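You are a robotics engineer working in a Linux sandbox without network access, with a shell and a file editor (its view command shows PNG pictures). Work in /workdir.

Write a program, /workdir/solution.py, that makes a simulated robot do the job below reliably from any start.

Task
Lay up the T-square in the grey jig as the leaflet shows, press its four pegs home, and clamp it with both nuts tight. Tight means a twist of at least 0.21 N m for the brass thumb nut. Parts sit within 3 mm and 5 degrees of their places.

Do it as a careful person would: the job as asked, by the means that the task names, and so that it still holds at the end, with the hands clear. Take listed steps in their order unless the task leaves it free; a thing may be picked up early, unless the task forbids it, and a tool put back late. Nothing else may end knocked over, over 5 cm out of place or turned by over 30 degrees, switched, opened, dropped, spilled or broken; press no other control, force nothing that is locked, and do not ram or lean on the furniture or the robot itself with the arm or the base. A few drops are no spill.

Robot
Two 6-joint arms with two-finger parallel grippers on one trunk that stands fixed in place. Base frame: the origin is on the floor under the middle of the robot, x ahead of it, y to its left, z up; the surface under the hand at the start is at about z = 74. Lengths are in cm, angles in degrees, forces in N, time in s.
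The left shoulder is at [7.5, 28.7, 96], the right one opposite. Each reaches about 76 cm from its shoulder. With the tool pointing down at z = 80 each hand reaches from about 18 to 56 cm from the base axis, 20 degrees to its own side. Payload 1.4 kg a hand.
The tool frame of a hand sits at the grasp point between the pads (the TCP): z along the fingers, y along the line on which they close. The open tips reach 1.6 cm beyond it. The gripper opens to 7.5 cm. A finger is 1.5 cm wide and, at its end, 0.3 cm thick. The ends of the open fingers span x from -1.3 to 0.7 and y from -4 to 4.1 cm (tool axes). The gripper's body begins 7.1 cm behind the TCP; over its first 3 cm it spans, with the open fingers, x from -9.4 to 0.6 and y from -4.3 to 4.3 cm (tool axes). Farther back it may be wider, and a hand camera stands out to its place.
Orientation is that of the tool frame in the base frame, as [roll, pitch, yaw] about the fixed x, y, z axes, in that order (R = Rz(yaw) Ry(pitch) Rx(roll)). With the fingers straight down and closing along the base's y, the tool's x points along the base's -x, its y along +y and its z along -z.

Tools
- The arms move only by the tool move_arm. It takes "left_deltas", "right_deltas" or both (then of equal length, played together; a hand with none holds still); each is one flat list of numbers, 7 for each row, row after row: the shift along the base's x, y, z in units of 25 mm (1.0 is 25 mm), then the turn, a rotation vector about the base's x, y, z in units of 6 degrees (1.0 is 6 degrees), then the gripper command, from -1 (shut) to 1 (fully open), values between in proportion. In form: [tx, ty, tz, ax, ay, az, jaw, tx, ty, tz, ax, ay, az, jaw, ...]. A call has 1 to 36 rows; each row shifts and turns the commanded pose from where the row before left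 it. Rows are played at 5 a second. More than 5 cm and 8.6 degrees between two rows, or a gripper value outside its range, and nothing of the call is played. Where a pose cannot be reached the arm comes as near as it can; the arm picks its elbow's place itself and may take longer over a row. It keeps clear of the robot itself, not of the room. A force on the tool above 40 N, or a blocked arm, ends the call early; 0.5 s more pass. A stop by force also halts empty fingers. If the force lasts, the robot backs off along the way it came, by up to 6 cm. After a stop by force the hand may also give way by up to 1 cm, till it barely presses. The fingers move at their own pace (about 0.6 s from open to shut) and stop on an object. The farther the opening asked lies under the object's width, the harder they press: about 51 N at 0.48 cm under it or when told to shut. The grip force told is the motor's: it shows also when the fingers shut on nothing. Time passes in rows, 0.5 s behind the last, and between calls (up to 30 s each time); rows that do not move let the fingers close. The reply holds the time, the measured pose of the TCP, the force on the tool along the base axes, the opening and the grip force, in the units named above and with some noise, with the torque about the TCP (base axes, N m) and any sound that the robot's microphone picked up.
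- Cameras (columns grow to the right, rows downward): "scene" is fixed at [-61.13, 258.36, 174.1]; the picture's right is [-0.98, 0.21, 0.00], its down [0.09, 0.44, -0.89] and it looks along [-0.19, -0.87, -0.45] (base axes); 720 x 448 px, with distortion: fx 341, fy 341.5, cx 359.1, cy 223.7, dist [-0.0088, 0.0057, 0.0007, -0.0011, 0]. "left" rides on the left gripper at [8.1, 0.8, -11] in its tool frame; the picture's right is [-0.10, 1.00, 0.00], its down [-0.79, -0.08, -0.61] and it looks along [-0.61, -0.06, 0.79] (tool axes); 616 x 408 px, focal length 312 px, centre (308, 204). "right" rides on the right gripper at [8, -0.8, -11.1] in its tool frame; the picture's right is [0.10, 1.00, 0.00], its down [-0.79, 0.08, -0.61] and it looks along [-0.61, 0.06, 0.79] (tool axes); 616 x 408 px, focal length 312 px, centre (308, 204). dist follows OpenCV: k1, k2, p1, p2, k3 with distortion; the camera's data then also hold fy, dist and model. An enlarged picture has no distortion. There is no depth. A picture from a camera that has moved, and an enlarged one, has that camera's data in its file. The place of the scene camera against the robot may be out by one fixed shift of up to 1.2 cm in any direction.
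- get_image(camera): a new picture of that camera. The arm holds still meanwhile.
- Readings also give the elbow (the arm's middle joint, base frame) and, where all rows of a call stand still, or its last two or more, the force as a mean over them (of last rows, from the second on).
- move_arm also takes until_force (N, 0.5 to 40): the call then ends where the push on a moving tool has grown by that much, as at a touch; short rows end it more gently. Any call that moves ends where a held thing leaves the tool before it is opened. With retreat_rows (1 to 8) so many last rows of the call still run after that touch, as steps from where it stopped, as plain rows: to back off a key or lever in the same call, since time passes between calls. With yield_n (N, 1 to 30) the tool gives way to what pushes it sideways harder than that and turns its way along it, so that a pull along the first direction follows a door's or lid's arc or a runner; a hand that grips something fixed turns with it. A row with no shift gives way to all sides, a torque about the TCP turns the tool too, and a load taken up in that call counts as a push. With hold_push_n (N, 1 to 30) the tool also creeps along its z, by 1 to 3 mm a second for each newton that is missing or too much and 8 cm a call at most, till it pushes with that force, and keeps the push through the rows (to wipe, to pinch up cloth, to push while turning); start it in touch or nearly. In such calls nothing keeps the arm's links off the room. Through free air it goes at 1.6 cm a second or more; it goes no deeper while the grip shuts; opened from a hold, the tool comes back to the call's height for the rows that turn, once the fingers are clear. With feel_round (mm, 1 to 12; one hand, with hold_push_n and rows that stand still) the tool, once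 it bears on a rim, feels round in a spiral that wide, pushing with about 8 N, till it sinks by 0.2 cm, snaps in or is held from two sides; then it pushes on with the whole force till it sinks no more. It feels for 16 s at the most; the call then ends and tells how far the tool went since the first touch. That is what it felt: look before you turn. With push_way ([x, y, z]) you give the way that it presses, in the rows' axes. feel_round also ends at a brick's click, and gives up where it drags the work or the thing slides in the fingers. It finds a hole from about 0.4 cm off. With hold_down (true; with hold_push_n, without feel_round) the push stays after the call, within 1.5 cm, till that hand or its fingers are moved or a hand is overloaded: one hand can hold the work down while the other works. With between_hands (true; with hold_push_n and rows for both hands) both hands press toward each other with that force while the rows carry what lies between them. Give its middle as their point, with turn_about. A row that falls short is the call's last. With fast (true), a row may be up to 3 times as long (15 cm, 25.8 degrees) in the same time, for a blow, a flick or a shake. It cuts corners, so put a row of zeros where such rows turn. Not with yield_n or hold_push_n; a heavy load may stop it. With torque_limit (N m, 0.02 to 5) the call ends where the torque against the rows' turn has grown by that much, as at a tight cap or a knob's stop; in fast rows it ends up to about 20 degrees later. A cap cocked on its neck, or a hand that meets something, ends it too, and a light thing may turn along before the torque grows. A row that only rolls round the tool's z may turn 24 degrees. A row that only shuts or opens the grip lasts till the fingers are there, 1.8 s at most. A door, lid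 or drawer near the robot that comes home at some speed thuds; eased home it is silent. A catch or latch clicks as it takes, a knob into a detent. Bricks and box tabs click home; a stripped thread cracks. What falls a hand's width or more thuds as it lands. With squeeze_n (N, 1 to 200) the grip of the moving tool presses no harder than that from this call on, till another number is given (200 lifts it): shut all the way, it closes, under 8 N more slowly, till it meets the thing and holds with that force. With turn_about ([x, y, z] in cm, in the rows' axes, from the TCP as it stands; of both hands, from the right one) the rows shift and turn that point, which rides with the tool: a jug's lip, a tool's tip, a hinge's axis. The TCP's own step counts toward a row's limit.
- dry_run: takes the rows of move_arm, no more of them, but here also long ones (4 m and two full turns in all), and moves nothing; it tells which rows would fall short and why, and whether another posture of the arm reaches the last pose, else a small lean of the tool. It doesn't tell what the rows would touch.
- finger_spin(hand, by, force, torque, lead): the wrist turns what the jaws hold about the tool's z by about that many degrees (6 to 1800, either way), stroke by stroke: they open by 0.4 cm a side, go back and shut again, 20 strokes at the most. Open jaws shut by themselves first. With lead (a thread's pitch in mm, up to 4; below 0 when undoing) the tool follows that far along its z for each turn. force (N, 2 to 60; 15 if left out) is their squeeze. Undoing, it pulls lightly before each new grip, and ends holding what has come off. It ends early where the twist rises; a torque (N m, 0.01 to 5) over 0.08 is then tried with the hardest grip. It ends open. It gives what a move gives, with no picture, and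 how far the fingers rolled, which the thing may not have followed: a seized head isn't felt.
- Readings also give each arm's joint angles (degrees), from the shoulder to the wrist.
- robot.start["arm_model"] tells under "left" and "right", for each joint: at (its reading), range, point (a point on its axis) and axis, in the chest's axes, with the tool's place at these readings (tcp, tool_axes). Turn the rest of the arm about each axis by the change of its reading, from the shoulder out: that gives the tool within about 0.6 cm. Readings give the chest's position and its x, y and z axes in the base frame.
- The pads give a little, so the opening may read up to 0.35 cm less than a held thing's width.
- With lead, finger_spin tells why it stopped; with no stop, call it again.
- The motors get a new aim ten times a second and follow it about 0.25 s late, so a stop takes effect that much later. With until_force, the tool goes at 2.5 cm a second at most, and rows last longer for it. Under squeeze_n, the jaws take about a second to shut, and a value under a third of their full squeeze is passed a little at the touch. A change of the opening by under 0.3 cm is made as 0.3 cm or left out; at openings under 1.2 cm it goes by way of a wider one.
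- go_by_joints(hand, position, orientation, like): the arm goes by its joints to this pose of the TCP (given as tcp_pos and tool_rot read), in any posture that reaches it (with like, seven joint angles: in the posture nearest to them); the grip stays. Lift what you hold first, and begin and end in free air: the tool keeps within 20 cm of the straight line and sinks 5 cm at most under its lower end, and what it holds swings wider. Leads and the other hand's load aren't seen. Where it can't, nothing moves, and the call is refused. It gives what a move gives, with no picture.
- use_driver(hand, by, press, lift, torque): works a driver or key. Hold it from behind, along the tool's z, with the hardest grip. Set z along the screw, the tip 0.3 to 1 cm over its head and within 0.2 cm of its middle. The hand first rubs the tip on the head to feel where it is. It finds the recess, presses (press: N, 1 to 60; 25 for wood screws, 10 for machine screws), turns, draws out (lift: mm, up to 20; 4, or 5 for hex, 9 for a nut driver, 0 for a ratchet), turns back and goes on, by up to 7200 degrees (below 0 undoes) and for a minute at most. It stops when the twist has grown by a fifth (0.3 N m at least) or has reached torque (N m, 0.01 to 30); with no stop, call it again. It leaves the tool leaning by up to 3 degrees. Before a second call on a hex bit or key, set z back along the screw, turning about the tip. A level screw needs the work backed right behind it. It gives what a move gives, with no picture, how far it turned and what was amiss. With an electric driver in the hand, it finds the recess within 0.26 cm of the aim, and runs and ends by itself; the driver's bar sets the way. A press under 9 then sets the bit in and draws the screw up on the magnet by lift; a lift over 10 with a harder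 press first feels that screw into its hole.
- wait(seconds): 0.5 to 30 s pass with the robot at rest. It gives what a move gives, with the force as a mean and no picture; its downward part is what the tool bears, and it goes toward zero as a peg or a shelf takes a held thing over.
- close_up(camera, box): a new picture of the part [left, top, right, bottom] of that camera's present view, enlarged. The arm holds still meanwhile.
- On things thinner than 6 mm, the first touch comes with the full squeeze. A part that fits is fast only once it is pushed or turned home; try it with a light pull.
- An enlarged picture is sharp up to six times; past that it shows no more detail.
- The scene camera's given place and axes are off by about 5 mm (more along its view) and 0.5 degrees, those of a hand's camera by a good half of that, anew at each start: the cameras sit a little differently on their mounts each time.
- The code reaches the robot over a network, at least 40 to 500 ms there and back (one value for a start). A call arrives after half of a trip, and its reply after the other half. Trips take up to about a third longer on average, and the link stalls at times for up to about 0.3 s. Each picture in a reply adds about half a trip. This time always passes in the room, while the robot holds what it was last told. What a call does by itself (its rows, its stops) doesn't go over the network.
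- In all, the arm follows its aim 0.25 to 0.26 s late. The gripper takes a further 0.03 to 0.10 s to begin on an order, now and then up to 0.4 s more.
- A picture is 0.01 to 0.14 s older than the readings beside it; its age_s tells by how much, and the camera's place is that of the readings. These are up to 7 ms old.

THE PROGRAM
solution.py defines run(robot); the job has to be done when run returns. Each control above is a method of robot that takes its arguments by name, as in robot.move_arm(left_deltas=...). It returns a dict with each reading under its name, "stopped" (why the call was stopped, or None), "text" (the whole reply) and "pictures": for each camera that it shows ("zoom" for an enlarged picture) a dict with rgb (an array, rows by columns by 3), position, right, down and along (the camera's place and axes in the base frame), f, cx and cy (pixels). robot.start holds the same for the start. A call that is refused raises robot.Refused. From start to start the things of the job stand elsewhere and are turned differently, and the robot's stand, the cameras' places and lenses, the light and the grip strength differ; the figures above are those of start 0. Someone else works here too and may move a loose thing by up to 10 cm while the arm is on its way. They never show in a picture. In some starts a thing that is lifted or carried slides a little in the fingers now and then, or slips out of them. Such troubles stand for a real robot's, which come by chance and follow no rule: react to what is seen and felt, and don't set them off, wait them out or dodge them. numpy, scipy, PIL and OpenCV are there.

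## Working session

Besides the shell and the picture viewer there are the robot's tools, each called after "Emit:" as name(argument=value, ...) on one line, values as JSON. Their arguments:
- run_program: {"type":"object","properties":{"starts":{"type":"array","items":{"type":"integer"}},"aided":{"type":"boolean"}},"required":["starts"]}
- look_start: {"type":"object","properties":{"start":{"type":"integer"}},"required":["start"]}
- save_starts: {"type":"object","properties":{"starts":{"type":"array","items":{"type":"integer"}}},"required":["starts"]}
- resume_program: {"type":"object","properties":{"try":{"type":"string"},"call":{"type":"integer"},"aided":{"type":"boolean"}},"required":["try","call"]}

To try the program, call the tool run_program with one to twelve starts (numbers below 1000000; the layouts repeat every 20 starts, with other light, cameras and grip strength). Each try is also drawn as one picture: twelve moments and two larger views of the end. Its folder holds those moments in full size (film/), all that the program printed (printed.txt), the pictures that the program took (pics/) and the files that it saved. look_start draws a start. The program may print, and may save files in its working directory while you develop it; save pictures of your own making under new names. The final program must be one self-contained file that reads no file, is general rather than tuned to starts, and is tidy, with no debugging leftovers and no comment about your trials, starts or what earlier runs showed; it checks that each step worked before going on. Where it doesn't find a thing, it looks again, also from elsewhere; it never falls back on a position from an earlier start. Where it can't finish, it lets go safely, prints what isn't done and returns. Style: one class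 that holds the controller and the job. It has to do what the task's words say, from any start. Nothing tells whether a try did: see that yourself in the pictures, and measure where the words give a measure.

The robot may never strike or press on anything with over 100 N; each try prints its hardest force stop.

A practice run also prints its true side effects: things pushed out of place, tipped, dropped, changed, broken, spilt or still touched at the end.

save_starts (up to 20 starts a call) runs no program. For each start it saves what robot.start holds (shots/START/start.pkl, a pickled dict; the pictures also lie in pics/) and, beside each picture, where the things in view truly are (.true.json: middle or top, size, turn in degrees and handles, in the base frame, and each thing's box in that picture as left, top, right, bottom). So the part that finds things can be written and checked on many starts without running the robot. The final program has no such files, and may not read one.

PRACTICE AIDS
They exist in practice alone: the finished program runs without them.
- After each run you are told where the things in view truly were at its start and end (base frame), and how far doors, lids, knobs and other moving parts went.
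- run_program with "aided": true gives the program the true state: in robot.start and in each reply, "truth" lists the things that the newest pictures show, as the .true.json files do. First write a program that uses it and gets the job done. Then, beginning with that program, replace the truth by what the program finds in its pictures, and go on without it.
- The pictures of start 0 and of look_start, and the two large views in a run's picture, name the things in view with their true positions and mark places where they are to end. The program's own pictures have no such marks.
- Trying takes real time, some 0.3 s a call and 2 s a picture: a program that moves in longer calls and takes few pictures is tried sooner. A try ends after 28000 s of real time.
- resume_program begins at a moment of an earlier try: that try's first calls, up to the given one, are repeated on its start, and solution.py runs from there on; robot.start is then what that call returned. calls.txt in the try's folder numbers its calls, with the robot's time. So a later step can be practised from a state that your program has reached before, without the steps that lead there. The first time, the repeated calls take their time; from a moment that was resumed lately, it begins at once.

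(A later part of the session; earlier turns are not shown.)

```bash
cd /workdir && cat src/e_ctrl.py src/d_arm.py src/f_survey.py; cat devhook.py common.py
```

```text
class TSquareJob:
    """The controller for the two soft arms, and the job that they do."""

    def __init__(self, robot):
        self.robot, self.reply, self.heard = robot, robot.start, ""
        self.hands = [Record(side=side, arm=make_arm(robot.start["arm_model"][side], robot.start["chest position"]),
                             jaw=1.0, held=None, grip=None, offsets=np.zeros(6), base=np.eye(4), mount=None, aside=sign)
                      for side, sign in (("left", 1), ("right", -1))]
        self.read(robot.start)
        for hand in self.hands:
            hand.aim, hand.sent = hand.angles.copy(), hand.reading
        self.jig = Record(kind="jig", shape=jig_shape(), pose=None, home=None, lost=False)
        self.floor = TABLE + BOARD
        self.parts, self.fixtures, self.surveys = [], [], 0

    # ------------------------------------------------------------ the controller

    def read(self, reply):
        """Takes over the readings; the finely read tool pose sharpens the joint angles."""
        self.reply = reply
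        self.heard += str(reply.get("heard", ""))
        for hand in self.hands:
            axes = Rotation.from_euler("xyz", reply[hand.side + "_tool_rot"], degrees=True).as_matrix()
            hand.reading = pose(reply[hand.side + "_tcp_pos"], axes)
            angles = np.array(reply[hand.side + "_joint angles"])[hand.arm.joints]
            tool, rates = forward(hand.arm, angles)
            weight = np.array([80, 80, 80, 1400, 1400, 1400])
            rates = np.vstack([rates * weight[:, None], 1600 * np.eye(6)])
            error = np.r_[gap(hand.reading, tool) * weight, np.zeros(6)]
            hand.angles = angles + np.degrees(np.linalg.lstsq(rates, error, rcond=None)[0])
            hand.width = reply[hand.side + "_grip_width"]
            hand.force, hand.torque = np.array(reply[hand.side + "_wrist_force"]), np.array(reply[hand.side + "_torque"])
            if hand.held:
                hand.held.pose = self.tool(hand) @ hand.grip

    def other(self, hand):
        return self.hands[hand is self.hands[0]]

    def tool(self, hand, angles=None):
        """Where the tool truly is at these motor angles."""
        return hand.base @ forward(hand.arm, (hand.angles if angles is None else angles) + hand.offsets)[0]

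    def solve(self, hand, goal, near=None):
        angles, room = inverse(hand.arm, inv(hand.base) @ goal, None if near is None else near + hand.offsets)
        angles = angles - hand.offsets
        return angles, min(room, (angles - hand.arm.limits[:, 0]).min(), (hand.arm.limits[:, 1] - angles).min())

    def play(self, *plans, hold=1, **options):
        """Sends each hand, given as (hand, aims), through its aims for the joints, one for each row.

        Returns whether a torque limit among the options ended the move.
        """
        sheets, pace = {}, 3 if options.get("fast") else 1
        for hand, aims in plans:
            rows = []
            for aim in aims:
                hand.aim = np.clip(aim, *(hand.arm.limits.T + [[0.5], [-0.5]]))
                for goal in between(hand.sent, forward(hand.arm, hand.aim)[0], 4.8 * pace, 8.4 * pace):
                    way, hand.sent = gap(goal, hand.sent), goal
                    rows.append([*way[:3] / 2.5, *np.degrees(way[3:]) / 6, hand.jaw])
            sheets[hand.side] = rows, [0] * 6 + [hand.jaw]
        count = max(len(rows) for rows, _ in sheets.values()) + hold
        for first in range(0, count, 36):
            self.read(self.robot.move_arm(**options, **{
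                side + "_deltas": np.ravel((rows + [still] * count)[:count][first:first + 36]).tolist()
                for side, (rows, still) in sheets.items()}))
            reason = self.reply["stopped"] or any("reach" in key for key in self.reply) and "a row fell short"
            if reason:
                for hand, _ in plans:
                    hand.aim, hand.sent = hand.angles, hand.reading
                    self.anchor(hand, hand.angles)
                if "torque_limit" in options and "torque" in reason:
                    return True
                raise RuntimeError(f"a move ended early: {reason}")
        return False

    def anchor(self, hand, aim):
        """Ties the robot's commanded pose, which creeps over many calls, to an aim where the hand stands."""
        aim = np.clip(aim, *(hand.arm.limits.T + [[0.5], [-0.5]]))
        goal = forward(hand.arm, aim)[0]
        with contextlib.suppress(self.robot.Refused):
            self.read(self.robot.go_by_joints(
                hand=hand.side, position=goal[:3, 3].tolist(), like=list(self.reply[hand.side + "_joint angles"]),
                orientation=Rotation.from_matrix(goal[:3, :3]).as_euler("xyz", degrees=True).tolist()))
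            hand.aim, hand.sent = aim, goal

    def lead(self, hand, path, force=None):
        """Aims that draw the joints along a path against their friction, and that push with force."""
        steps = np.clip(np.diff([hand.angles, *path], axis=0) / 0.08, -1, 1)
        aims = path + steps * [friction(hand.arm, angles) for angles in path]
        if force is not None:
            aims += [self.effort(hand, angles, force) for angles in path]
        return list(aims)

    def effort(self, hand, angles, force, torque=(0, 0, 0)):
        """How far the aims must lie ahead of the joints for the tool to give a force and a torque."""
        return forward(hand.arm, angles + hand.offsets)[1].T @ np.r_[force / 100, torque] / STIFFNESS

    def trace(self, hand, goals, step=2.0, start=None):
        """The joint angles along straight ways through these tool poses."""
        path = [hand.angles if start is None else start]
        for goal in goals:
            for point in between(self.tool(hand, path[-1]), goal, step):
                angles, room = self.solve(hand, point, path[-1])
                if room < -6:
                    raise RuntimeError(f"the {hand.side} hand cannot get to {point[:3, 3].round(1)}")
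                path.append(angles)
        return np.array(path[1:])

    def travel(self, hand, *goals, step=2.0, force=None):
        """Moves along straight ways, to within a few millimetres."""
        self.play((hand, self.lead(hand, self.trace(hand, goals, step), force)), hold=2)

    def relax(self, *hands):
        self.play(*[(hand, [hand.angles]) for hand in hands], hold=0)

    def settle(self, hand, want, rates, within):
        """Brings the joints to the wanted angles as finely as friction allows.

        rates turns the joints' errors into lengths that matter. A joint stops unevenly but then
        stays put, so each try backs off and runs up only those joints that promise the best result.
        """
        rising = forward(hand.arm, want)[1][2]
        run_up = np.r_[1, -np.sign(rising[1:3]), -1, 1, 1]
        lag = np.outer((-1, 1), friction(hand.arm, want))
        for attempt in range(10):
            error = rates @ (want - hand.angles)
            if norm(error) < within * (1 + 0.08 * attempt):
                return
            choices = []
            for used in grid(*[(0, 1)] * 6)[1:]:
                some = rates * used
                step = np.linalg.solve(some.T @ some + 1e-4 * np.eye(6), some.T @ error)
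                choices.append((norm(error - some @ step) ** 2 + 0.25 * norm(some * SCATTER) ** 2, used, step))
            _, used, step = min(choices, key=lambda choice: choice[0])
            way = np.where(np.abs(step) > 1.0, np.sign(step), run_up)
            ahead, behind = np.where(way > 0, lag[::-1], lag)
            target, rest = hand.angles + step, hand.angles + step + lag.mean(0)
            back = np.where(used & (np.abs(step) <= 1.0), target - way * RUN_UP + behind, rest - step)
            forth = np.where(used, target + ahead, rest)
            still = np.where(used, 0, hand.aim - rest) * (np.abs(hand.aim - rest) < 0.3 * BAND)
            self.play((hand, [aim + still for aim in (back, back, forth, forth, forth, rest)]), hold=0)
            lag[(way > 0).astype(int), np.arange(6)] += used * 0.4 * np.clip(target - hand.angles, -0.6, 0.6)

    def leverage(self, hand, angles, points, weights=(1, 1, 1), turns=3.0):
        """How far points that ride on the tool go, and how far it turns, per degree of each joint."""
        rates = forward(hand.arm, angles + hand.offsets)[1] * np.pi / 180
        arms = np.asarray(points) - self.tool(hand, angles)[:3, 3]
        moves = [(rates[:3] + np.cross(rates[3:].T, arm).T) * np.c_[list(weights)] / len(arms) ** 0.5 for arm in arms]
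        return np.vstack(moves + [turns * rates[3:]])

    def set_jaw(self, width, *hands, squeeze=200):
        for hand in hands:
            hand.jaw = float(np.clip(width / 3.75 - 1, -1, 1))
        self.play(*[(hand, []) for hand in hands], hold=2, squeeze_n=squeeze)

    # ------------------------------------------------------------ looking

    def gripper(self, hand):
        return Record(shape=gripper_shape(round(hand.width, 2)), pose=self.tool(hand), blur=0.2)

    def look(self, hand, *details):
        """A shot from the hand's camera, with an enlarged view of each set of points in details."""
        picture = self.robot.get_image(camera=hand.side)["pictures"][hand.side]
        shot = Record(camera=self.tool(hand) @ hand.mount, views=[make_view(picture)], hand=hand,
                      angles=hand.angles.copy(), gripper=self.gripper(hand))
        for points in details:
            self.enlarge(shot, points)
        return shot

    def enlarge(self, shot, points):
        whole = shot.views[0]
        frame = np.array(whole.image.shape[1::-1])
        where = np.clip(pixels(whole, apply(inv(shot.camera), points)), 0, frame)
        size = frame * np.clip(((np.ptp(where, axis=0) + 16) / frame).max(), 1 / 5, 1 / 1.6)
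        corner = np.clip((where.min(0) + where.max(0) - size) / 2, 0, frame - size)
        box = np.r_[corner, corner + size].round().astype(int).tolist()
        shot.views.append(make_view(self.robot.close_up(camera=shot.hand.side, box=box)["pictures"]["zoom"]))

    def find_mount(self, hand):
        """Measures how the camera sits on the hand, from the fingers in its picture."""
        picture = self.robot.start["pictures"][hand.side]
        hand.mount = inv(hand.reading) @ camera_of(picture)
        shot = Record(camera=self.tool(hand) @ hand.mount, views=[make_view(picture)], hand=hand)
        fingers = Record(shape=finger_edges(hand.width), pose=self.tool(hand))
        tips = [apply(fingers.pose, grid((-3, 1), a * hand.width / 2 + span(0.8, 0.8), (-1.5, 1.8))) for a in (1, -1)]
        for points in tips:
            self.enlarge(shot, points)
        whole = Record(camera=shot.camera, views=shot.views[:1])
        field = edge_field(whole.views[0], np.zeros(whole.views[0].image.shape[:2], bool), 1.5)
        shifts = grid(span(0.8, 0.05), span(0.8, 0.05), [0]) @ shot.camera[:3, :3].T
        move = shift(*shifts[scan(whole, whole.views[0], field, *outline(fingers, shot.camera[:3, 3]), shifts).argmax()])
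        for looks, reaches in ((whole, (4, 3, 3, 2, 2, 1.5)), (shot, (2, 1.5, 1.5, 1, 1))):
            move, met, _ = align([looks], [fingers], [], shot.camera, (0.25, 0.25, 0.25, 0.35, 0.35, 0.35), reaches, move)
        if met > 0.4:
            hand.mount = inv(fingers.pose) @ inv(move) @ shot.camera


# ---------------------------------------------------------------- arms

BAND = np.array([0.34, 0.5, 0.92, 0.68, 0.6, 0.58])         # lag at which friction lets a joint go
BAND_GROWTH = np.array([0, 0.02, 0, 0.028, 0.023, 0])       # more of it for each cm of level leverage
SCATTER = np.array([0.09, 0.16, 0.27, 0.2, 0.13, 0.11])     # how unevenly a joint comes to rest
STIFFNESS = np.array([80, 80, 80, 11, 11, 11]) * np.pi / 180    # N m per degree of lag
RUN_UP = np.array([0.5, 0.6, 0.7, 0.7, 0.7, 0.7])
ELBOW_STRAIGHT = 18
SHOULDER, ELBOW = 1, 2


def make_arm(model, chest):
    """The chain of one arm's six moving joints."""
    joints = [i for i, (low, high) in enumerate(model["range"]) if high > low]
    limits = np.array(model["range"], float)[joints]
    limits[ELBOW, 0] = ELBOW_STRAIGHT
    axes = Rotation.from_matrix(np.array(model["tool_axes"]).T).as_matrix()
    return Record(joints=joints, limits=limits, zero=np.array(model["at"])[joints],
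                  points=np.array(model["point"])[joints] + chest, axes=unit(np.array(model["axis"])[joints]),
                  tool=pose(np.add(model["tcp"], chest), axes))


def forward(arm, angles):
    """The tool's pose, and its shift and turn per radian of each joint."""
    chain, points, axes = np.eye(4), [], []
    for point, axis, angle in zip(arm.points, arm.axes, np.radians(angles - arm.zero)):
        points.append(chain[:3, :3] @ point + chain[:3, 3])
        axes.append(chain[:3, :3] @ axis)
        spin = cv2.Rodrigues(axis * angle)[0]
        chain = chain @ pose(point - spin @ point, spin)
    tool = chain @ arm.tool
    return tool, np.vstack([np.cross(axes, tool[:3, 3] - points).T, np.transpose(axes)])


def friction(arm, angles):
    """How far each joint trails its aim while it moves."""
    return BAND + BAND_GROWTH * np.abs(forward(arm, angles)[1][2])


def bearing(arm, place):
    """The direction from the shoulder to a place."""
    return np.degrees(np.arctan2(place[1] - arm.points[0, 1], place[0] - arm.points[0, 0]))


def inverse(arm, goal, angles=None):
    """Joint angles for a tool pose, and the room (degrees) left to the nearest joint limit."""
    if angles is None:
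        angles = np.array([bearing(arm, goal[:3, 3]) * arm.axes[0, 2], 50, 60, 60, 90, 0])
    weight = np.array([1, 1, 1, 10, 10, 10])
    for _ in range(30):
        tool, rates = forward(arm, angles)
        error, rates = gap(goal, tool) * weight, rates * weight[:, None]
        if norm(error) < 0.002:
            break
        step = np.degrees(np.linalg.solve(rates.T @ rates + 0.3 * np.eye(6), rates.T @ error))
        angles = angles + step * min(1, 20 / np.abs(step).max())
        angles[ELBOW] = max(angles[ELBOW], ELBOW_STRAIGHT - 3)
    room = np.minimum(angles - arm.limits[:, 0], arm.limits[:, 1] - angles).min()
    return angles, room if norm(error) < 0.02 else min(room, 0) - norm(error)


def between(start, goal, step=2.0, angle=6.0):
    """Evenly spaced poses along the straight way to goal, the start left out."""
    way = gap(goal, start)
    count = int(max(1, np.ceil(norm(way[:3]) / step), np.ceil(np.degrees(norm(way[3:])) / angle)))
    return [pose(start[:3, 3] + t * way[:3], twist(t * way)[:3, :3] @ start[:3, :3])
            for t in np.arange(1, count + 1) / count]



# ---------------------------------------------------------------- the job

# Survey poses: x, y to the hand's own side, z, heading, tilt.
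SURVEY = [(52, 27, 96, 0, 16), (43, 18, 95, 0, 7), (54, 9, 90, -10, 32), (44, 12, 92, -65, 10), (42, 3, 89, 15, 8)]
# For each kind of part: the finger tips' height over its underside, and their places along it, best first.
GRIPS = {"dark cheek": (0.15, [-3.5, 2.5, -4.2, 3.2]), "red cheek": (0.04, [-3.0, 2.2, -3.8, 3.0]),
         "filler": (0.04, [-0.2, -0.9, 0.5]), "bar": (0.25, [-0.5, -3.0]), "peg": (2.0, [-0.25]), "nut": (0.5, [-0.3]),
         "stem": (0.05, [-13.0])}
AROUND = grid((-2, 2), (-2.5, 2.5), (-1.5, 1.5))    # what an enlarged view takes in round a point
STEM_SEAT = flat(0, HEAD + 1.9 - 14, 3.55, 90)
FREE_RUN = (NUT_START - NUT_HOME) / PITCH * 360     # degrees that take a nut from its start to the bar
TIGHT = 0.45                                        # N m read at the wrist, whose friction takes up to 0.15
TRIES = 5
    def spot_jig(self, shot):
        """The jig's pose as this shot alone shows it and its covariance, or None."""
        fits = []
        for rough in jig_by_colour(shot, [shot.gripper], self.floor):
            move, met, spread = align([shot], [Record(shape=self.jig.shape, pose=rough)], [shot.gripper], rough,
                                      (1, 1, 1, 4, 4, 4), (5, 4, 4, 3, 3, 2, 2, 1.5, 1.5, 1, 1))
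            if met > 0.55 and np.trace(spread[:3, :3]) < 0.15 ** 2 and lean_of(move @ rough) < 14:
                fits.append((met, move @ rough, spread))
        return max(fits, key=lambda fit: fit[0])[1:] if fits else None

    def calibrate(self, sightings):
        """Finds the joints' offsets that make all sightings of the jig agree, and the jig's pose."""
        mounts = [hand.mount for hand in self.hands]
        seen = [(shot, inv(shot.camera) @ found, inv(np.linalg.cholesky(spread + np.diag([0.1] * 3 + [0.003] * 3) ** 2)))
                for shot, found, spread in sightings]
        expected = np.tile([2, 2, 2, 3, 3, 4] + [0.3, 0.3, 0.5] + [0.006] * 3, 2)

        def misfit(values):
            self.jig.pose = flat(values[0], values[1], self.floor, values[2])
            for hand, mount, own in zip(self.hands, mounts, values[3:].reshape(2, -1)):
                hand.offsets, hand.base, hand.mount = own[:6], shift(*own[6:9]), twist(np.r_[0, 0, 0, own[9:]]) @ mount
            errors = [weight @ untwist(inv(self.jig.pose) @ self.tool(shot.hand, shot.angles) @ shot.hand.mount @ jig)
                      for shot, jig, weight in seen]
            return np.concatenate(errors + [values[3:] / expected])

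        first = sightings[0][1]
        start = np.r_[first[:2, 3], yaw_of(first), np.zeros(24)]
        return misfit(least_squares(misfit, start, x_scale=np.r_[1, 1, 1, expected], loss="soft_l1", f_scale=2).x)

    def survey(self):
        """Looks the work place over with both hands, finds the jig and calibrates the arms on it."""
        shots, sightings, elsewhere = [], [], shift(*np.array([-1, 2.5, 1]) * (0, 1, -1, 2)[self.surveys % 4])
        self.surveys += 1
        for hand in self.hands:
            hand.jaw = -1.0
            for x, y, z, heading, tilt in SURVEY:
                self.travel(hand, elsewhere @ pointing((x, y * hand.aside - 6, z), heading * hand.aside, tilt), step=3)
                shots.append(self.look(hand))
                found = self.spot_jig(shots[-1])
                if found:
                    sightings.append((shots[-1], *found))
            self.travel(hand, pointing((36, 30 * hand.aside, 96), 0, 5), step=3)
        if any(sum(shot.hand is hand for shot, _, _ in sightings) < 2 for hand in self.hands):
            raise RuntimeError("the jig was not found")
        self.calibrate(sightings)
        for shot in shots:
            shot.gripper.pose = self.tool(shot.hand, shot.angles)
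            shot.camera = shot.gripper.pose @ shot.hand.mount
        return shots

    def find_things(self):
        """Finds the jig and then the loose parts, the big ones first."""
        self.parts, self.fixtures = [], []
        shots, area = self.survey(), ((36, 82), (-54, 46))
        self.jig.home = self.jig.pose
        for kinds in (["stem"], ["bar"], ["dark cheek", "red cheek"], ["filler"] * 2, ["nut"] * 2, ["peg"] * 4):
            parts = [make_part(kind) for kind in kinds]
            if kinds[0] == "peg":
                found = search_pegs(shots, self.scene(), self.floor, area, len(parts))
            else:
                found = search(shots, self.scene(), parts[0], shift(z=self.floor + BATTEN * (kinds[0] != "nut")), area, len(parts))
            if found[-1][0] < (0.9 if kinds[0] == "peg" else 0.62):
                raise RuntimeError(f"a {kinds[0]} was not found")
            if "red cheek" in kinds:
                found.sort(key=lambda one: redness(shots, apply(one[1], grid(span(6, 1), (-1, 1), [0.8]))))
            for part, (_, where) in zip(parts, found):
                part.pose = where
                if part.kind == "peg":
                    self.fixtures.append(Record(kind="socket", shape=socket_shape(), pose=where))
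            self.parts += parts

import pickle, time, sys, base64, os
np.set_printoptions(precision=2,suppress=True,linewidth=170)
DEG=np.array([1,1,1,57.3,57.3,57.3])
class Tap:
    def __init__(s,robot,n=0): s.r=robot; s.start=robot.start; s.n=n; s.Refused=robot.Refused
    def __getattr__(s,name):
        def f(**k):
            try: r=getattr(s.r,name)(**k)
            except s.Refused as e: log('   [refused]',s.n,name,e); raise
            s.n+=1
            if r.get('stopped'): log('   [stop]',s.n,r['stopped'])
            for key in r:
                if 'reach' in key: log('   [reach]',s.n,key,r[key])
            snd=[l for l in r['text'].split('\n') if 'sound' in l.lower() or 'heard' in l.lower() or 'micro' in l.lower()]
            if snd: log('   [snd]',s.n,snd)
            return r
        return f
_LOG=open('log.txt','w')
def log(*a): print(*a,file=_LOG,flush=True)
_mv=make_view
def make_view(p):
    v=_mv(p); v.rgb=p['rgb']; return v
_al=align
METS=[]
def align(*a,**k):
    r=_al(*a,**k); METS.append(r[1:]); return r
_tr=TSquareJob.track
DUMP=True
def _track(s,shots,things,pivot,spread,shifts):
    METS.clear()
    m=_tr(s,shots,things,pivot,spread,shifts)
    met,cov=max(METS[1::2],key=lambda x:x[0]) if METS else (0,np.zeros((6,6)))
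    log(f'   see {[x.n for x in shots]} {shots[0].hand.side[0]} {things[0].kind} {met:.2f}/{len(METS)//2}',None if m is None else untwist(inv(pivot)@m@pivot)*DEG)
    for shot in shots if DUMP else []:
        fn=f'see_{shot.n:04d}.pkl'
        rec=pickle.load(open(fn,'rb')) if os.path.exists(fn) else dict(side=shot.hand.side,width=shot.hand.width,tool=shot.gripper.pose,views=[(cv2.imencode('.jpg',v.rgb,[1,95])[1],v.focal,v.centre) for v in shot.views],fits=[])
        sc=s.scene()
        rec['camera']=shot.camera
        rec['fits'].append(dict(camera=shot.camera,grippers=[(h.width,s.tool(h)) for h in s.hands],shots=[x.n for x in shots],scene=[(t.kind,t.pose) for t in sc],things=[[i for i,t in enumerate(sc) if t is u][0] for u in things],move=m,pivot=pivot,spread=spread,shifts=shifts.astype('float16'),met=met))
        pickle.dump(rec,open(fn,'wb'))
    return m
TSquareJob.track=_track
_lk=TSquareJob.look
def _look(s,*a):
    shot=_lk(s,*a); shot.n=s.robot.n; return shot
TSquareJob.look=_look
def checkpoint(s,name):
    st={k:v for k,v in vars(s).items() if k not in('robot','reply')}
    pickle.dump((s.robot.n,st),open(f'ck_{name}.pkl','wb')); log('== checkpoint',name,'call',s.robot.n,'t',s.reply['t'])
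def begin(robot):
    if STATE is None: return TSquareJob(Tap(robot))
    n,st=pickle.loads(base64.b64decode(STATE)); s=TSquareJob.__new__(TSquareJob); vars(s).update(st); s.robot=Tap(robot,n); s.reply=robot.start; s.heard=''
    for t in s.parts:
        new=make_part(t.kind)
        for k,v in vars(new).items():
            if k in('shape','size','holes','period') or not hasattr(t,k): setattr(t,k,v)
    s.jig.shape=jig_shape()
    return s
def verbose(*names):
    for name in names:
        def mk(name,f):
            def g(s,*a,**k):
                n,t=s.robot.n,s.reply['t']; r=f(s,*a,**k); log(f'  {name} calls {n}-{s.robot.n} {s.reply["t"]-t:.0f}s',*([r] if isinstance(r,(float,bool,np.bool_)) else [])); return r
            return g
        setattr(TSquareJob,name,mk(name,getattr(TSquareJob,name)))
verbose('pick','line_up','slide_jig')
_os=TSquareJob.off_seat
def _off(s,p,seat,marks):
    r=_os(s,p,seat,marks); log('  off_seat',p.kind,np.array(r),untwist(inv(s.jig.pose@seat)@p.pose)*DEG); return r
TSquareJob.off_seat=_off
_cg=TSquareJob.choose_grip
def _cgr(s,p,seat):
    r=_cg(s,p,seat); log('  grip',p.kind,round(r[0],2),r[1].side,apply(r[2],[.66,0,1.6]),round(180-lean_of(r[2])),'at',r[3][:3,3],round(yaw_of(r[3]))); return r
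TSquareJob.choose_grip=_cgr
_pl2=TSquareJob.play
def pl(s,*p,**k):
    _pl2(s,*p,**k); h=p[0][0]; log('    play',s.robot.n,apply(inv(s.jig.pose)@s.tool(h),[.66,0,1.6]),h.force,h.torque,h.width)
def loud(on=True): TSquareJob.play=pl if on else _pl2
def err(s,part,seat): return untwist(inv(s.jig.pose@seat)@part.pose)*DEG
def check(s,R,*parts):
    head=apply(s.jig.pose,[0,HEAD,4])
    s.route(R,s.steepest(R,head,-20*R.aside,shift(2,0,-6)))
    shot=s.look(R,apply(s.jig.pose,grid((-8,8),(HEAD-3,HEAD+3),[4]))); s.see_jig(shot)
    for p in parts:
        s.see_loose(shot,p,0.8,3); p.seat=inv(s.jig.pose)@p.pose; log('  IN JIG',p.kind,untwist(p.seat)*DEG,apply(p.seat,[14,0,0]) if p.kind=='stem' else '')
def kinds(s,k): return [p for p in s.parts if p.kind==k]
```

Emit:
run_program(starts=[21,22,23,28])

```text
start 21: the program ran to its end; ended at 1856 s after 993 calls; force stops 0; side effects: none; picture: runs/048_start21/film.png
truly, at the start (base frame, cm): dark head cheek middle [54.5, 24.0, 76.3], turned -90.0 degrees; long stem middle [70.9, -6.5, 76.0], turned -90.0 degrees; red head cheek middle [54.5, 32.0, 76.1], turned -90.0 degrees; clamping bar middle [57.5, 16.2, 76.4], turned -90.0 degrees; filler block middle [67.5, -29.0, 76.0], turned -90.0 degrees; filler block middle [67.5, -37.0, 76.0], turned -90.0 degrees; brass thumb nut middle [49.5, -29.0, 75.6], turned -90.0 degrees; brass thumb nut middle [49.5, -37.0, 75.6], turned -90.0 degrees; birch peg middle [58.0, -32.0, 76.3], turned -90.0 degrees; birch peg middle [58.0, -36.5, 76.3], turned -90.0 degrees; birch peg middle [58.0, -41.0, 76.3], turned -90.0 degrees; squaring jig middle [54.3, -6.5, 78.4], turned -90.0 degrees
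truly, at the end (base frame, cm): dark head cheek middle [54.2, 4.9, 78.0], turned -90.0 degrees; long stem middle [54.2, -7.2, 78.7], turned -90.0 degrees; red head cheek middle [54.2, 4.9, 79.2], turned -90.0 degrees; clamping bar middle [54.2, 5.0, 80.1], turned -90.0 degrees; filler block middle [59.0, 4.9, 78.7], turned -90.0 degrees; filler block middle [49.5, 4.9, 78.7], turned -90.0 degrees; brass thumb nut middle [64.1, 4.9, 81.5], turned -69.0 degrees; brass thumb nut middle [44.5, 5.0, 81.5], turned -36.0 degrees; birch peg middle [59.0, 4.9, 79.2], turned -75.0 degrees; birch peg middle [55.3, 4.9, 79.3], turned -75.0 degrees; birch peg middle [53.2, 4.9, 79.3], turned -76.0 degrees; birch peg middle [49.5, 4.9, 79.2], turned -91.0 degrees; squaring jig middle [54.2, -6.5, 78.4], turned -90.0 degrees; square board middle [58.5, -5.0, 74.9], turned -90.0 degrees
While trying to lay the near filler: the filler does not lie flat in its place.
The T-square is laid up, pegged and clamped.

start 22: the program ran to its end; ended at 352 s after 197 calls; force stops 0; side effects: none; picture: runs/048_start22/film.png
truly, at the start (base frame, cm): dark head cheek middle [54.5, 24.0, 76.3], turned -90.0 degrees; long stem middle [70.9, -6.5, 76.0], turned -90.0 degrees; red head cheek middle [54.5, 32.0, 76.1], turned -90.0 degrees; clamping bar middle [57.5, 16.2, 76.4], turned -90.0 degrees; filler block middle [67.5, -29.0, 76.0], turned -90.0 degrees; filler block middle [67.5, -37.0, 76.0], turned -90.0 degrees; brass thumb nut middle [49.5, -29.0, 75.6], turned -90.0 degrees; brass thumb nut middle [49.5, -37.0, 75.6], turned -90.0 degrees; birch peg middle [58.0, -27.5, 76.3], turned -90.0 degrees; birch peg middle [58.0, -32.0, 76.3], turned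 -90.0 degrees; birch peg middle [58.0, -36.5, 76.3], turned -90.0 degrees; birch peg middle [58.0, -41.0, 76.3], turned -90.0 degrees; squaring jig middle [54.3, -6.5, 78.4], turned -90.0 degrees; square board middle [58.5, -5.0, 74.9], turned -90.0 degrees
truly, at the end (base frame, cm): dark head cheek middle [54.0, 5.0, 78.0], turned -90.0 degrees; long stem middle [69.4, -6.5, 75.9], turned -90.0 degrees; red head cheek middle [54.5, 32.0, 76.1], turned -90.0 degrees; clamping bar middle [57.5, 16.2, 76.4], turned -90.0 degrees; filler block middle [67.5, -29.0, 76.0], turned -90.0 degrees; squaring jig middle [54.0, -6.5, 78.4], turned -90.0 degrees; square board middle [58.5, -5.0, 74.9], turned -90.0 degrees; square leaflet middle [86.3, -6.3, 87.3], turned -91.0 degrees; compass beam middle [57.5, -5.0, 40.7], turned -90.0 degrees
While trying to find the jig and the parts: a dark cheek was not found.
While trying to lay the stem: the stem was not found.
While trying to lay the stem: the stem was not found.
While trying to lay the stem: the stem was not found.
While trying to lay the stem: the stem was not found.
While trying to lay the stem: the stem was not found.
While trying to take the hands away: the left hand cannot get to [47.5  2.9 86.9].
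While trying to take the hands away: the left hand cannot get to [47.5  2.9 86.8].
While trying to take the hands away: the left hand cannot get to [47.3  3.  86.6].
While trying to take the hands away: the left hand cannot get to [47.2  3.1 86.3].
While trying to take the hands away: the left hand cannot get to [47.   3.1 85.2].
Not done: lay the stem; push the stem to its stop; lay the far filler; lay the near filler; lay the red cheek; set peg 1 in; press peg 1 home; set peg 2 in; press peg 2 home; set peg 3 in; press peg 3 home; set peg 4 in; press peg 4 home; lay the bar; set the far nut on; set the near nut on; run the far nut down; run the near nut down snug; make the far nut snug; tighten the far nut; tighten the near nut; take the hands away.

start 23: the program ran to its end; ended at 544 s after 370 calls; force stops 0; side effects: none; picture: runs/048_start23/film.png
truly, at the start (base frame, cm): dark head cheek middle [54.5, 24.0, 76.3], turned -90.0 degrees; long stem middle [70.9, -6.5, 76.0], turned -90.0 degrees; red head cheek middle [54.5, 32.0, 76.1], turned -90.0 degrees; clamping bar middle [57.5, 16.2, 76.4], turned -90.0 degrees; filler block middle [67.5, -29.0, 76.0], turned -90.0 degrees; filler block middle [67.5, -37.0, 76.0], turned -90.0 degrees; brass thumb nut middle [49.5, -29.0, 75.6], turned -90.0 degrees; brass thumb nut middle [49.5, -37.0, 75.6], turned -90.0 degrees; birch peg middle [58.0, -32.0, 76.3], turned -90.0 degrees; birch peg middle [58.0, -36.5, 76.3], turned -90.0 degrees; birch peg middle [58.0, -41.0, 76.3], turned -90.0 degrees; squaring jig middle [54.3, -6.5, 78.4], turned -90.0 degrees; square board middle [58.5, -5.0, 74.9], turned -90.0 degrees
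truly, at the end (base frame, cm): dark head cheek middle [54.2, 4.9, 78.0], turned -90.0 degrees; long stem middle [53.9, -7.3, 78.7], turned -89.0 degrees; red head cheek middle [54.5, 32.0, 76.1], turned -90.0 degrees; clamping bar middle [57.5, 16.2, 76.4], turned -90.0 degrees; filler block middle [67.6, -29.3, 76.0], turned -90.0 degrees; filler block middle [67.5, -37.0, 76.0], turned -90.0 degrees; brass thumb nut middle [49.5, -29.0, 75.6], turned -90.0 degrees; brass thumb nut middle [49.5, -37.0, 75.6], turned -90.0 degrees; birch peg middle [58.0, -27.5, 76.3], turned -90.0 degrees; birch peg middle [58.0, -32.0, 76.3], turned -90.0 degrees; birch peg middle [58.0, -36.5, 76.3], turned -90.0 degrees; squaring jig middle [54.2, -6.6, 78.4], turned -90.0 degrees; square board middle [58.5, -5.0, 74.9], turned -90.0 degrees
While trying to lay the stem: a move ended early: stopped in row 7 (right hand): the held thing left the tool; the commanded pose is now the measured one.
While trying to lay the far filler: the filler does not lie flat in its place.
While trying to lay the far filler: the filler does not lie flat in its place.
While trying to lay the far filler: the filler does not lie flat in its place.
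While trying to lay the far filler: the filler does not lie flat in its place.
While trying to lay the far filler: the filler does not lie flat in its place.
Not done: lay the far filler; lay the near filler; lay the red cheek; set peg 1 in; press peg 1 home; set peg 2 in; press peg 2 home; set peg 3 in; press peg 3 home; set peg 4 in; press peg 4 home; lay the bar; set the far nut on; set the near nut on; run the far nut down; run the near nut down snug; make the far nut snug; tighten the far nut; tighten the near nut.

start 28: the program ran to its end; ended at 245 s after 155 calls; force stops 0; side effects: none; picture: runs/048_start28/film.png
truly, at the start (base frame, cm): dark head cheek middle [54.5, 24.0, 76.3], turned -90.0 degrees; long stem middle [70.9, -6.5, 76.0], turned -90.0 degrees; red head cheek middle [54.5, 32.0, 76.1], turned -90.0 degrees; clamping bar middle [57.5, 16.2, 76.4], turned -90.0 degrees; filler block middle [67.5, -29.0, 76.0], turned -90.0 degrees; filler block middle [67.5, -37.0, 76.0], turned -90.0 degrees; brass thumb nut middle [49.5, -29.0, 75.6], turned -90.0 degrees; brass thumb nut middle [49.5, -37.0, 75.6], turned -90.0 degrees; birch peg middle [58.0, -32.0, 76.3], turned -90.0 degrees; birch peg middle [58.0, -36.5, 76.3], turned -90.0 degrees; birch peg middle [58.0, -41.0, 76.3], turned -90.0 degrees; squaring jig middle [54.3, -6.5, 78.4], turned -90.0 degrees; square board middle [58.5, -5.0, 74.9], turned -90.0 degrees
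truly, at the end (base frame, cm): dark head cheek middle [54.1, 4.7, 78.0], turned -90.0 degrees; long stem middle [69.8, -6.3, 76.0], turned -96.0 degrees; red head cheek middle [54.5, 32.0, 76.1], turned -90.0 degrees; clamping bar middle [57.5, 16.2, 76.4], turned -90.0 degrees; filler block middle [67.5, -29.0, 76.0], turned -90.0 degrees; filler block middle [67.5, -37.0, 76.0], turned -90.0 degrees; brass thumb nut middle [49.5, -29.0, 75.6], turned -90.0 degrees; brass thumb nut middle [49.5, -37.0, 75.6], turned -90.0 degrees; birch peg middle [58.0, -27.5, 76.3], turned -90.0 degrees; birch peg middle [58.0, -32.0, 76.3], turned -90.0 degrees; birch peg middle [58.0, -36.5, 76.3], turned -90.0 degrees; squaring jig middle [54.1, -6.7, 78.4], turned -90.0 degrees; square board middle [58.5, -5.0, 74.9], turned -90.0 degrees
While trying to lay the stem: a move ended early: stopped in row 8 (right hand): the arm was blocked; the commanded pose is now the measured one.
While trying to lay the stem: a move ended early: stopped in row 6 (right hand): the arm was blocked (hand on something outside); the commanded pose is now the measured one.
While trying to lay the stem: a move ended early: stopped in row 6 (right hand): the arm was blocked (hand on something outside); the commanded pose is now the measured one.
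While trying to lay the stem: a move ended early: stopped in row 6 (right hand): the arm was blocked (hand on something outside); the commanded pose is now the measured one.
While trying to lay the stem: a move ended early: stopped in row 6 (right hand): the arm was blocked (hand on something outside); the commanded pose is now the measured one.
While trying to put down what the hands hold: a move ended early: stopped in row 6 (right hand): the arm was blocked (hand on something outside); the commanded pose is now the measured one.
Not done: lay the stem; push the stem to its stop; lay the far filler; lay the near filler; lay the red cheek; set peg 1 in; press peg 1 home; set peg 2 in; press peg 2 home; set peg 3 in; press peg 3 home; set peg 4 in; press peg 4 home; lay the bar; set the far nut on; set the near nut on; run the far nut down; run the near nut down snug; make the far nut snug; tighten the far nut; tighten the near nut.
```

```bash
cd /workdir && cat lg.sh && grep -E "STEP|MISHAP|stop|refused|END" runs/048_start21/log.txt | head -80
```

```text
# sh lg.sh [run] [grep pattern] : shows log of the latest (or given) run
if [ -z "$1" ] || [ "$1" = - ]; then d=$(ls -d runs/* | tail -1); else d=$(ls -d runs/*$1* | head -1); fi
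echo $d; grep -E "${2:-.}" $d/log.txt
## STEP 0 find the jig and the parts cpu 1 real 14:38:42 rss 131
## STEP 1 draw the jig within reach cpu 16 real 14:39:52 rss 195
## STEP 2 lay the dark cheek cpu 17 real 14:40:43 rss 195
## STEP 3 lay the stem cpu 20 real 14:42:20 rss 195
## STEP 4 push the stem to its stop cpu 32 real 14:46:28 rss 195
## STEP 5 lay the far filler cpu 33 real 14:46:50 rss 195
## STEP 6 lay the near filler cpu 36 real 14:48:20 rss 195
!! MISHAP 256 RuntimeError('the filler does not lie flat in its place') ['lay_filler', 'lay', 'insert']
## STEP 7 lay the red cheek cpu 41 real 14:51:06 rss 195
## STEP 8 set peg 1 in cpu 44 real 14:52:37 rss 195
## STEP 9 press peg 1 home cpu 49 real 14:55:06 rss 195
## STEP 10 set peg 2 in cpu 50 real 14:55:09 rss 195
## STEP 11 press peg 2 home cpu 58 real 15:01:14 rss 195
## STEP 12 set peg 3 in cpu 59 real 15:01:16 rss 195
## STEP 13 press peg 3 home cpu 67 real 15:06:30 rss 195
## STEP 14 set peg 4 in cpu 68 real 15:06:33 rss 195
## STEP 15 press peg 4 home cpu 73 real 15:10:56 rss 195
## STEP 16 lay the bar cpu 74 real 15:10:59 rss 195
## STEP 17 set the far nut on cpu 77 real 15:14:00 rss 195
## STEP 18 set the near nut on cpu 82 real 15:16:38 rss 195
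## STEP 19 run the far nut down cpu 86 real 15:19:14 rss 195
## STEP 20 run the near nut down snug cpu 90 real 15:43:20 rss 195
   [stop] 897 stopped in row 12 (left hand): the torque grew by the amount asked; the commanded pose is now the measured one
## STEP 21 make the far nut snug cpu 92 real 15:56:02 rss 195
   [stop] 914 stopped in row 3 (left hand): the torque grew by the amount asked; the commanded pose is now the measured one
## STEP 22 tighten the far nut cpu 95 real 15:57:19 rss 195
## STEP 23 tighten the near nut cpu 98 real 16:01:07 rss 195
## STEP 24 slide the jig back cpu 100 real 16:01:52 rss 195
## STEP 25 take the hands away cpu 102 real 16:02:55 rss 195
## END 993 1856.1 102.077818267
```

```bash
cd /workdir && cat runs/048_start22/log.txt | head -150
```

```text
== checkpoint 00 call 4 t 0.0
## STEP 0 find the jig and the parts cpu 1 real 14:38:43 rss 131
!! MISHAP 26 RuntimeError('a dark cheek was not found') ['find_things']
== checkpoint 01 call 50 t 94.9
## STEP 1 draw the jig within reach cpu 28 real 14:40:40 rss 198
   see [53] l jig 0.78/2 [ 0.21 -0.15  0.1  -0.11 -0.2  -0.03]
   see [57] r jig 0.62/6 [-0.2   0.26 -0.08  0.29  0.35  0.21]
   see [65] l jig 0.77/2 [ 0.34 -0.31  0.06 -0.48 -0.17 -0.58]
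  slide_jig calls 50-65 31s
  jig [46.51 -9.17 75.01] -9.1 goal [46.27 -8.8  74.9 ] -8.5
== checkpoint 02 call 65 t 126.3
## STEP 2 lay the dark cheek cpu 29 real 14:41:24 rss 198
  grip dark cheek 0.98 left [-3.5   0.    0.15] 10 at [55.95 21.6  75.8 ] -3
   see [71] l dark cheek 0.89/2 [ 0.15  0.04 -0.18  0.02  0.02  0.29]
   see [74] l dark cheek 0.89/2 [-0.1  -0.01 -0.01  0.11  0.    0.02]
   see [77] l dark cheek 0.92/2 [-0.03 -0.03  0.04 -0.03 -0.03 -0.02]
  pick calls 67-77 10s
   see [82] l jig 0.82/2 [ 0.12  0.16 -0.01  0.2  -0.12  0.23]
   see [82] l dark cheek 0.90/2 [-0.    0.02 -0.03 -0.17 -0.08 -0.04]
   see [91] l jig 0.82/2 [-0.05 -0.09 -0.   -0.04  0.01 -0.07]
   see [91] l dark cheek 0.90/2 [ 0.   -0.   -0.   -0.04  0.02  0.  ]
   see [98] l jig 0.81/2 [-0.02 -0.05  0.    0.01  0.02 -0.09]
   see [98] l dark cheek 0.90/2 [ 0.    0.   -0.   -0.04  0.02  0.01]
  line_up calls 77-98 26s 1.1655590845168113
   see [102] l jig 0.78/2 [-0.04  0.04 -0.05  0.03  0.03  0.  ]
   see [102] l dark cheek 0.91/2 [ 0.02  0.   -0.03  0.   -0.06  0.02]
  off_seat dark cheek [0.06 1.1 ] [-0.04  0.04  1.01  0.92  0.69 -0.02]
   see [106] l jig 0.76/2 [ 0.03  0.06  0.02 -0.09  0.    0.16]
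   see [106] l dark cheek 0.90/2 [-0.   -0.    0.01  0.   -0.08 -0.02]
  off_seat dark cheek [ 0.04 -0.  ] [-0.03 -0.03 -0.02  0.16 -0.1   0.02]
   see [112] l jig 0.83/2 [ 0.07 -0.03  0.08  0.03 -0.09 -0.03]
   see [112] l dark cheek 0.90/2 [-0.04 -0.03 -0.    0.   -0.01 -0.  ]
  off_seat dark cheek [ 0.06 -0.  ] [-0.04 -0.03 -0.    0.   -0.01 -0.  ]
  IN dark cheek [-0.04 11.47  2.6 ] -0.0 
== checkpoint 03 call 112 t 180.6
## STEP 3 lay the stem cpu 32 real 14:42:51 rss 198
  grip stem -4.35 right [-13.     0.     0.05] 38 at [70.95 -9.6  75.8 ] 87
   see [117] r stem 0.53/6 [ 0.27  1.29  0.76 -1.86  0.64 -1.07]
!! MISHAP 129 RuntimeError('the stem was not found') ['lay_stem', 'g', 'rake', '_seek', 'seek']
!! MISHAP 140 RuntimeError('the stem was not found') ['lay_stem', '_seek', 'seek']
!! MISHAP 151 RuntimeError('the stem was not found') ['lay_stem', '_seek', 'seek']
!! MISHAP 162 RuntimeError('the stem was not found') ['lay_stem', '_seek', 'seek']
!! MISHAP 173 RuntimeError('the stem was not found') ['lay_stem', '_seek', 'seek']
== checkpoint 04 call 173 t 313.3
## STEP 4 put down what the hands hold cpu 78 real 14:45:32 rss 198
== checkpoint 05 call 177 t 322.4
## STEP 5 slide the jig back cpu 78 real 14:45:39 rss 198
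   see [180] l jig 0.79/2 [-0.02  0.01 -0.09  0.03  0.12 -0.09]
   see [184] r jig 0.64/6 [-0.14 -0.07 -0.05  0.42  0.3  -0.08]
   see [192] l jig 0.78/2 [ 0.   -0.03  0.26 -0.44 -0.31 -0.11]
  slide_jig calls 177-192 25s
  jig [54.47 -8.97 75.16] -2.6 goal [54.47 -8.92 74.9 ] -2.5
== checkpoint 06 call 192 t 347.0
## STEP 6 take the hands away cpu 79 real 14:46:20 rss 198
!! MISHAP 193 RuntimeError('the left hand cannot get to [47.5  2.9 86.9]') ['clear_hands', 'regroup', 'travel', 'trace']
## END 197 351.8 78.962457047
```

View /workdir/runs/048_start21/film.png

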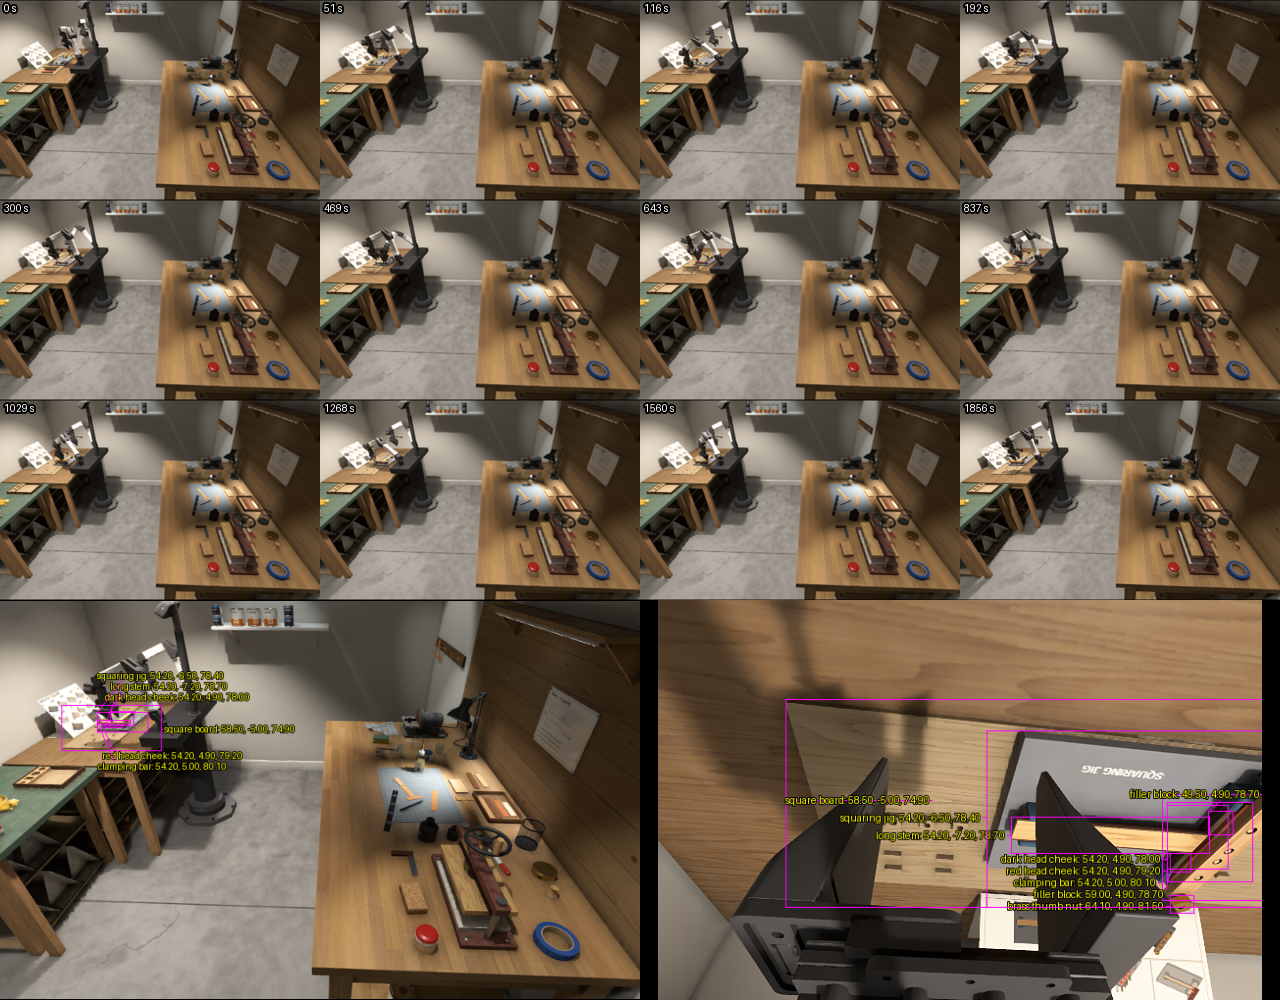

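```bash
cd /workdir && sed -n '/STEP 3 /,/STEP 8 /p' runs/048_start21/log.txt | cut -c1-150 | grep -v "jig 0\." 
```

```text
## STEP 3 lay the stem cpu 20 real 14:42:20 rss 195
  grip stem -5.61 right [-13.     0.     0.05] 38 at [70.65 -6.9  75.8 ] 89
   see [88] r stem 0.78/2 [ 0.25 -0.46  0.2  -0.96 -0.38  1.18]
  seek stem [68.95 -6.37 75.63] 75.2 -> [68.75 -6.04 75.51] 75.3 3.0
  rake calls 83-94 29s
  grip stem -0.71 right [-13.     0.     0.05] 38 at [68.75 -6.04 75.51] 75
  seek stem [67.37 -5.55 75.5 ] 65.3 -> [67.92 -5.74 75.62] 68.2 3.1
  rake calls 94-103 23s
  grip stem 0.75 right [-13.     0.     0.05] 38 at [67.92 -5.74 75.62] 68
  grip stem 0.75 right [-13.     0.     0.05] 38 at [67.92 -5.74 75.62] 68
   see [107] r stem 0.87/2 [-0.12 -0.    0.08  0.57  0.62 -0.49]
   see [110] r stem 0.85/2 [ 0.12  0.16 -0.09  0.4   0.09  0.03]
   see [121] r stem 0.83/2 [-0.12 -0.    0.04 -0.42 -0.2  -0.34]
  pick calls 103-121 35s
   see [126] r stem 0.89/2 [ 0.02  0.02 -0.05 -0.41  0.2   0.28]
   see [134] r stem 0.89/2 [-0.   -0.    0.   -0.11  0.09  0.13]
   see [143] r stem 0.89/2 [-0.   -0.    0.   -0.04  0.11  0.07]
   see [151] r stem 0.89/2 [ 0.    0.   -0.    0.06  0.1  -0.01]
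  line_up calls 121-151 49s 1.5426266069493924
   see [156] r stem 0.91/2 [-0.01  0.    0.01  0.08 -0.07 -0.02]
  off_seat stem [0.1  0.08] [-0.03  0.12  0.09  0.44 -0.19  0.48]
   see [162] r stem 0.89/2 [ 0.07  0.11 -0.02 -0.   -0.01  0.58]
  off_seat stem [ 0.12 -0.02] [ 0.07  0.11 -0.02 -0.   -0.01  0.58]
  IN stem [-0.11 -2.53  3.55] 90.58 [-0.24  9.47  3.55]
== checkpoint 04 call 162 t 305.6
## STEP 4 push the stem to its stop cpu 32 real 14:46:28 rss 195
  IN stem [-0.11 -0.6   3.55] 90.58 [-0.24 11.4   3.55]
   see [172] r stem 0.86/2 [ 0.03  0.04 -0.01  0.    0.    0.02]
  IN stem [-0.16 -0.57  3.55] 90.6 [-0.28 11.43  3.55]
== checkpoint 05 call 172 t 327.1
## STEP 5 lay the far filler cpu 33 real 14:46:50 rss 195
  grip filler 0.68 right [-0.2   0.    0.04] 38 at [ 67.05 -29.4   75.8 ] 0
   see [176] r filler 0.71/6 [ 0.35  0.05  0.31  0.02 -0.11 -0.35]
   see [179] r filler 0.74/6 [ 0.01  0.06 -0.17  0.03  0.11 -0.04]
   see [185] r filler 0.69/6 [-0.05  0.   -0.02  0.12  0.12 -0.18]
  pick calls 172-185 24s
   see [190] r filler 0.80/2 [ 0.01  0.02 -0.07  0.55 -0.11 -0.29]
   see [196] r filler 0.82/2 [ 0.   -0.   -0.    0.11  0.01 -0.01]
   see [201] r filler 0.81/2 [ 0.   -0.   -0.    0.04  0.02 -0.01]
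  line_up calls 185-201 23s 1.0332254792957374
   see [206] r filler 0.84/2 [ 0.03  0.   -0.04  0.01 -0.24 -0.  ]
  off_seat filler [0.07 0.18] [ 0.06  0.    0.17 -0.53 -0.17 -0.8 ]
   see [212] r filler 0.88/2 [ 0.01  0.   -0.02 -0.01  0.01 -0.85]
  off_seat filler [ 0.05 -0.02] [ 0.01  0.   -0.02 -0.01  0.01 -0.85]
  IN filler [ 4.76 11.5   3.55] -0.85 
== checkpoint 06 call 212 t 388.9
## STEP 6 lay the near filler cpu 36 real 14:48:20 rss 195
  IN stem [ 0.   -0.6   3.55] 90.0 [ 0.   11.4   3.55]
   see [222] r stem 0.88/2 [ 0.01 -0.01 -0.01  0.    0.   -0.32]
  IN stem [ 0.01 -0.59  3.55] 89.68 [ 0.08 11.41  3.55]
  grip filler 0.69 right [-0.2   0.    0.04] 38 at [ 67.05 -37.5   75.8 ] 0
   see [226] r filler 0.76/2 [ 0.32  0.18  0.31 -0.02 -0.11 -0.21]
   see [229] r filler 0.73/6 [-0.01  0.   -0.17  0.09  0.17 -0.13]
   see [235] r filler 0.73/6 [-0.05 -0.   -0.04 -0.02  0.23 -0.01]
  pick calls 222-235 24s
   see [240] r filler 0.78/2 [ 0.    0.03 -0.05  0.44 -0.3  -0.33]
   see [246] r filler 0.79/2 [ 0.   -0.   -0.01  0.11  0.09 -0.09]
   see [251] r filler 0.78/2 [ 0.   -0.   -0.   -0.   -0.04  0.02]
  line_up calls 235-251 24s 1.0270824802505043
   see [256] r filler 0.72/6 [ 0.03 -0.   -0.05 -0.02  0.84  0.13]
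  off_seat filler [0.09 0.19] [ 0.07 -0.02  0.17 -0.34  0.59 -0.6 ]
!! MISHAP 256 RuntimeError('the filler does not lie flat in its place') ['lay_filler', 'lay', 'insert']
   see [264] r filler 0.80/2 [-0.04  0.    0.05 -0.05  0.3  -0.1 ]
   see [269] r filler 0.77/2 [-0.   -0.   -0.   -0.03  0.02 -0.02]
  line_up calls 259-269 10s 1.221028988899934
   see [274] r filler 0.71/6 [ 0.03  0.   -0.04 -0.01 -0.19  0.14]
  off_seat filler [0.08 0.16] [ 0.07 -0.03  0.15 -0.01 -0.36 -0.18]
   see [280] r filler 0.86/2 [-0.01 -0.05  0.01  0.   -0.   -0.29]
  off_seat filler [0.06 0.01] [-0.01 -0.05  0.01  0.   -0.   -0.29]
  IN filler [-4.82 11.45  3.55] -0.29 
== checkpoint 07 call 280 t 496.5
## STEP 7 lay the red cheek cpu 41 real 14:51:06 rss 195
  grip red cheek 0.69 left [-3.    0.    0.04] 18 at [54.   31.65 75.8 ] 0
   see [286] l red cheek 0.92/2 [ 0.27  0.37 -0.22  0.08  0.29 -0.05]
   see [289] l red cheek 0.90/2 [ 0.01 -0.01  0.01  0.16 -0.11  0.02]
   see [293] l red cheek 0.92/2 [-0.04 -0.03 -0.03 -0.18  0.03 -0.48]
  pick calls 282-293 16s
   see [298] l red cheek 0.91/2 [-0.01  0.01 -0.02 -0.21 -0.09 -0.03]
   see [303] l red cheek 0.91/2 [ 0.01  0.   -0.01 -0.02  0.04  0.06]
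   see [311] l red cheek 0.91/2 [-0.   -0.    0.01 -0.02 -0.02  0.08]
  line_up calls 293-311 27s 1.2519943735225587
   see [316] l red cheek 0.92/2 [-0.    0.   -0.    0.14 -0.02 -0.  ]
  off_seat red cheek [0.02 0.04] [ 0.01  0.01  0.03 -0.32 -0.03 -0.08]
   see [322] l red cheek 0.92/2 [ 0.03 -0.    0.01  0.   -0.01 -0.21]
  off_seat red cheek [0.04 0.01] [ 0.03 -0.    0.01  0.   -0.01 -0.21]
  IN red cheek [ 0.03 11.5   4.05] -0.21 
== checkpoint 08 call 322 t 562.5
## STEP 8 set peg 1 in cpu 44 real 14:52:37 rss 195
```

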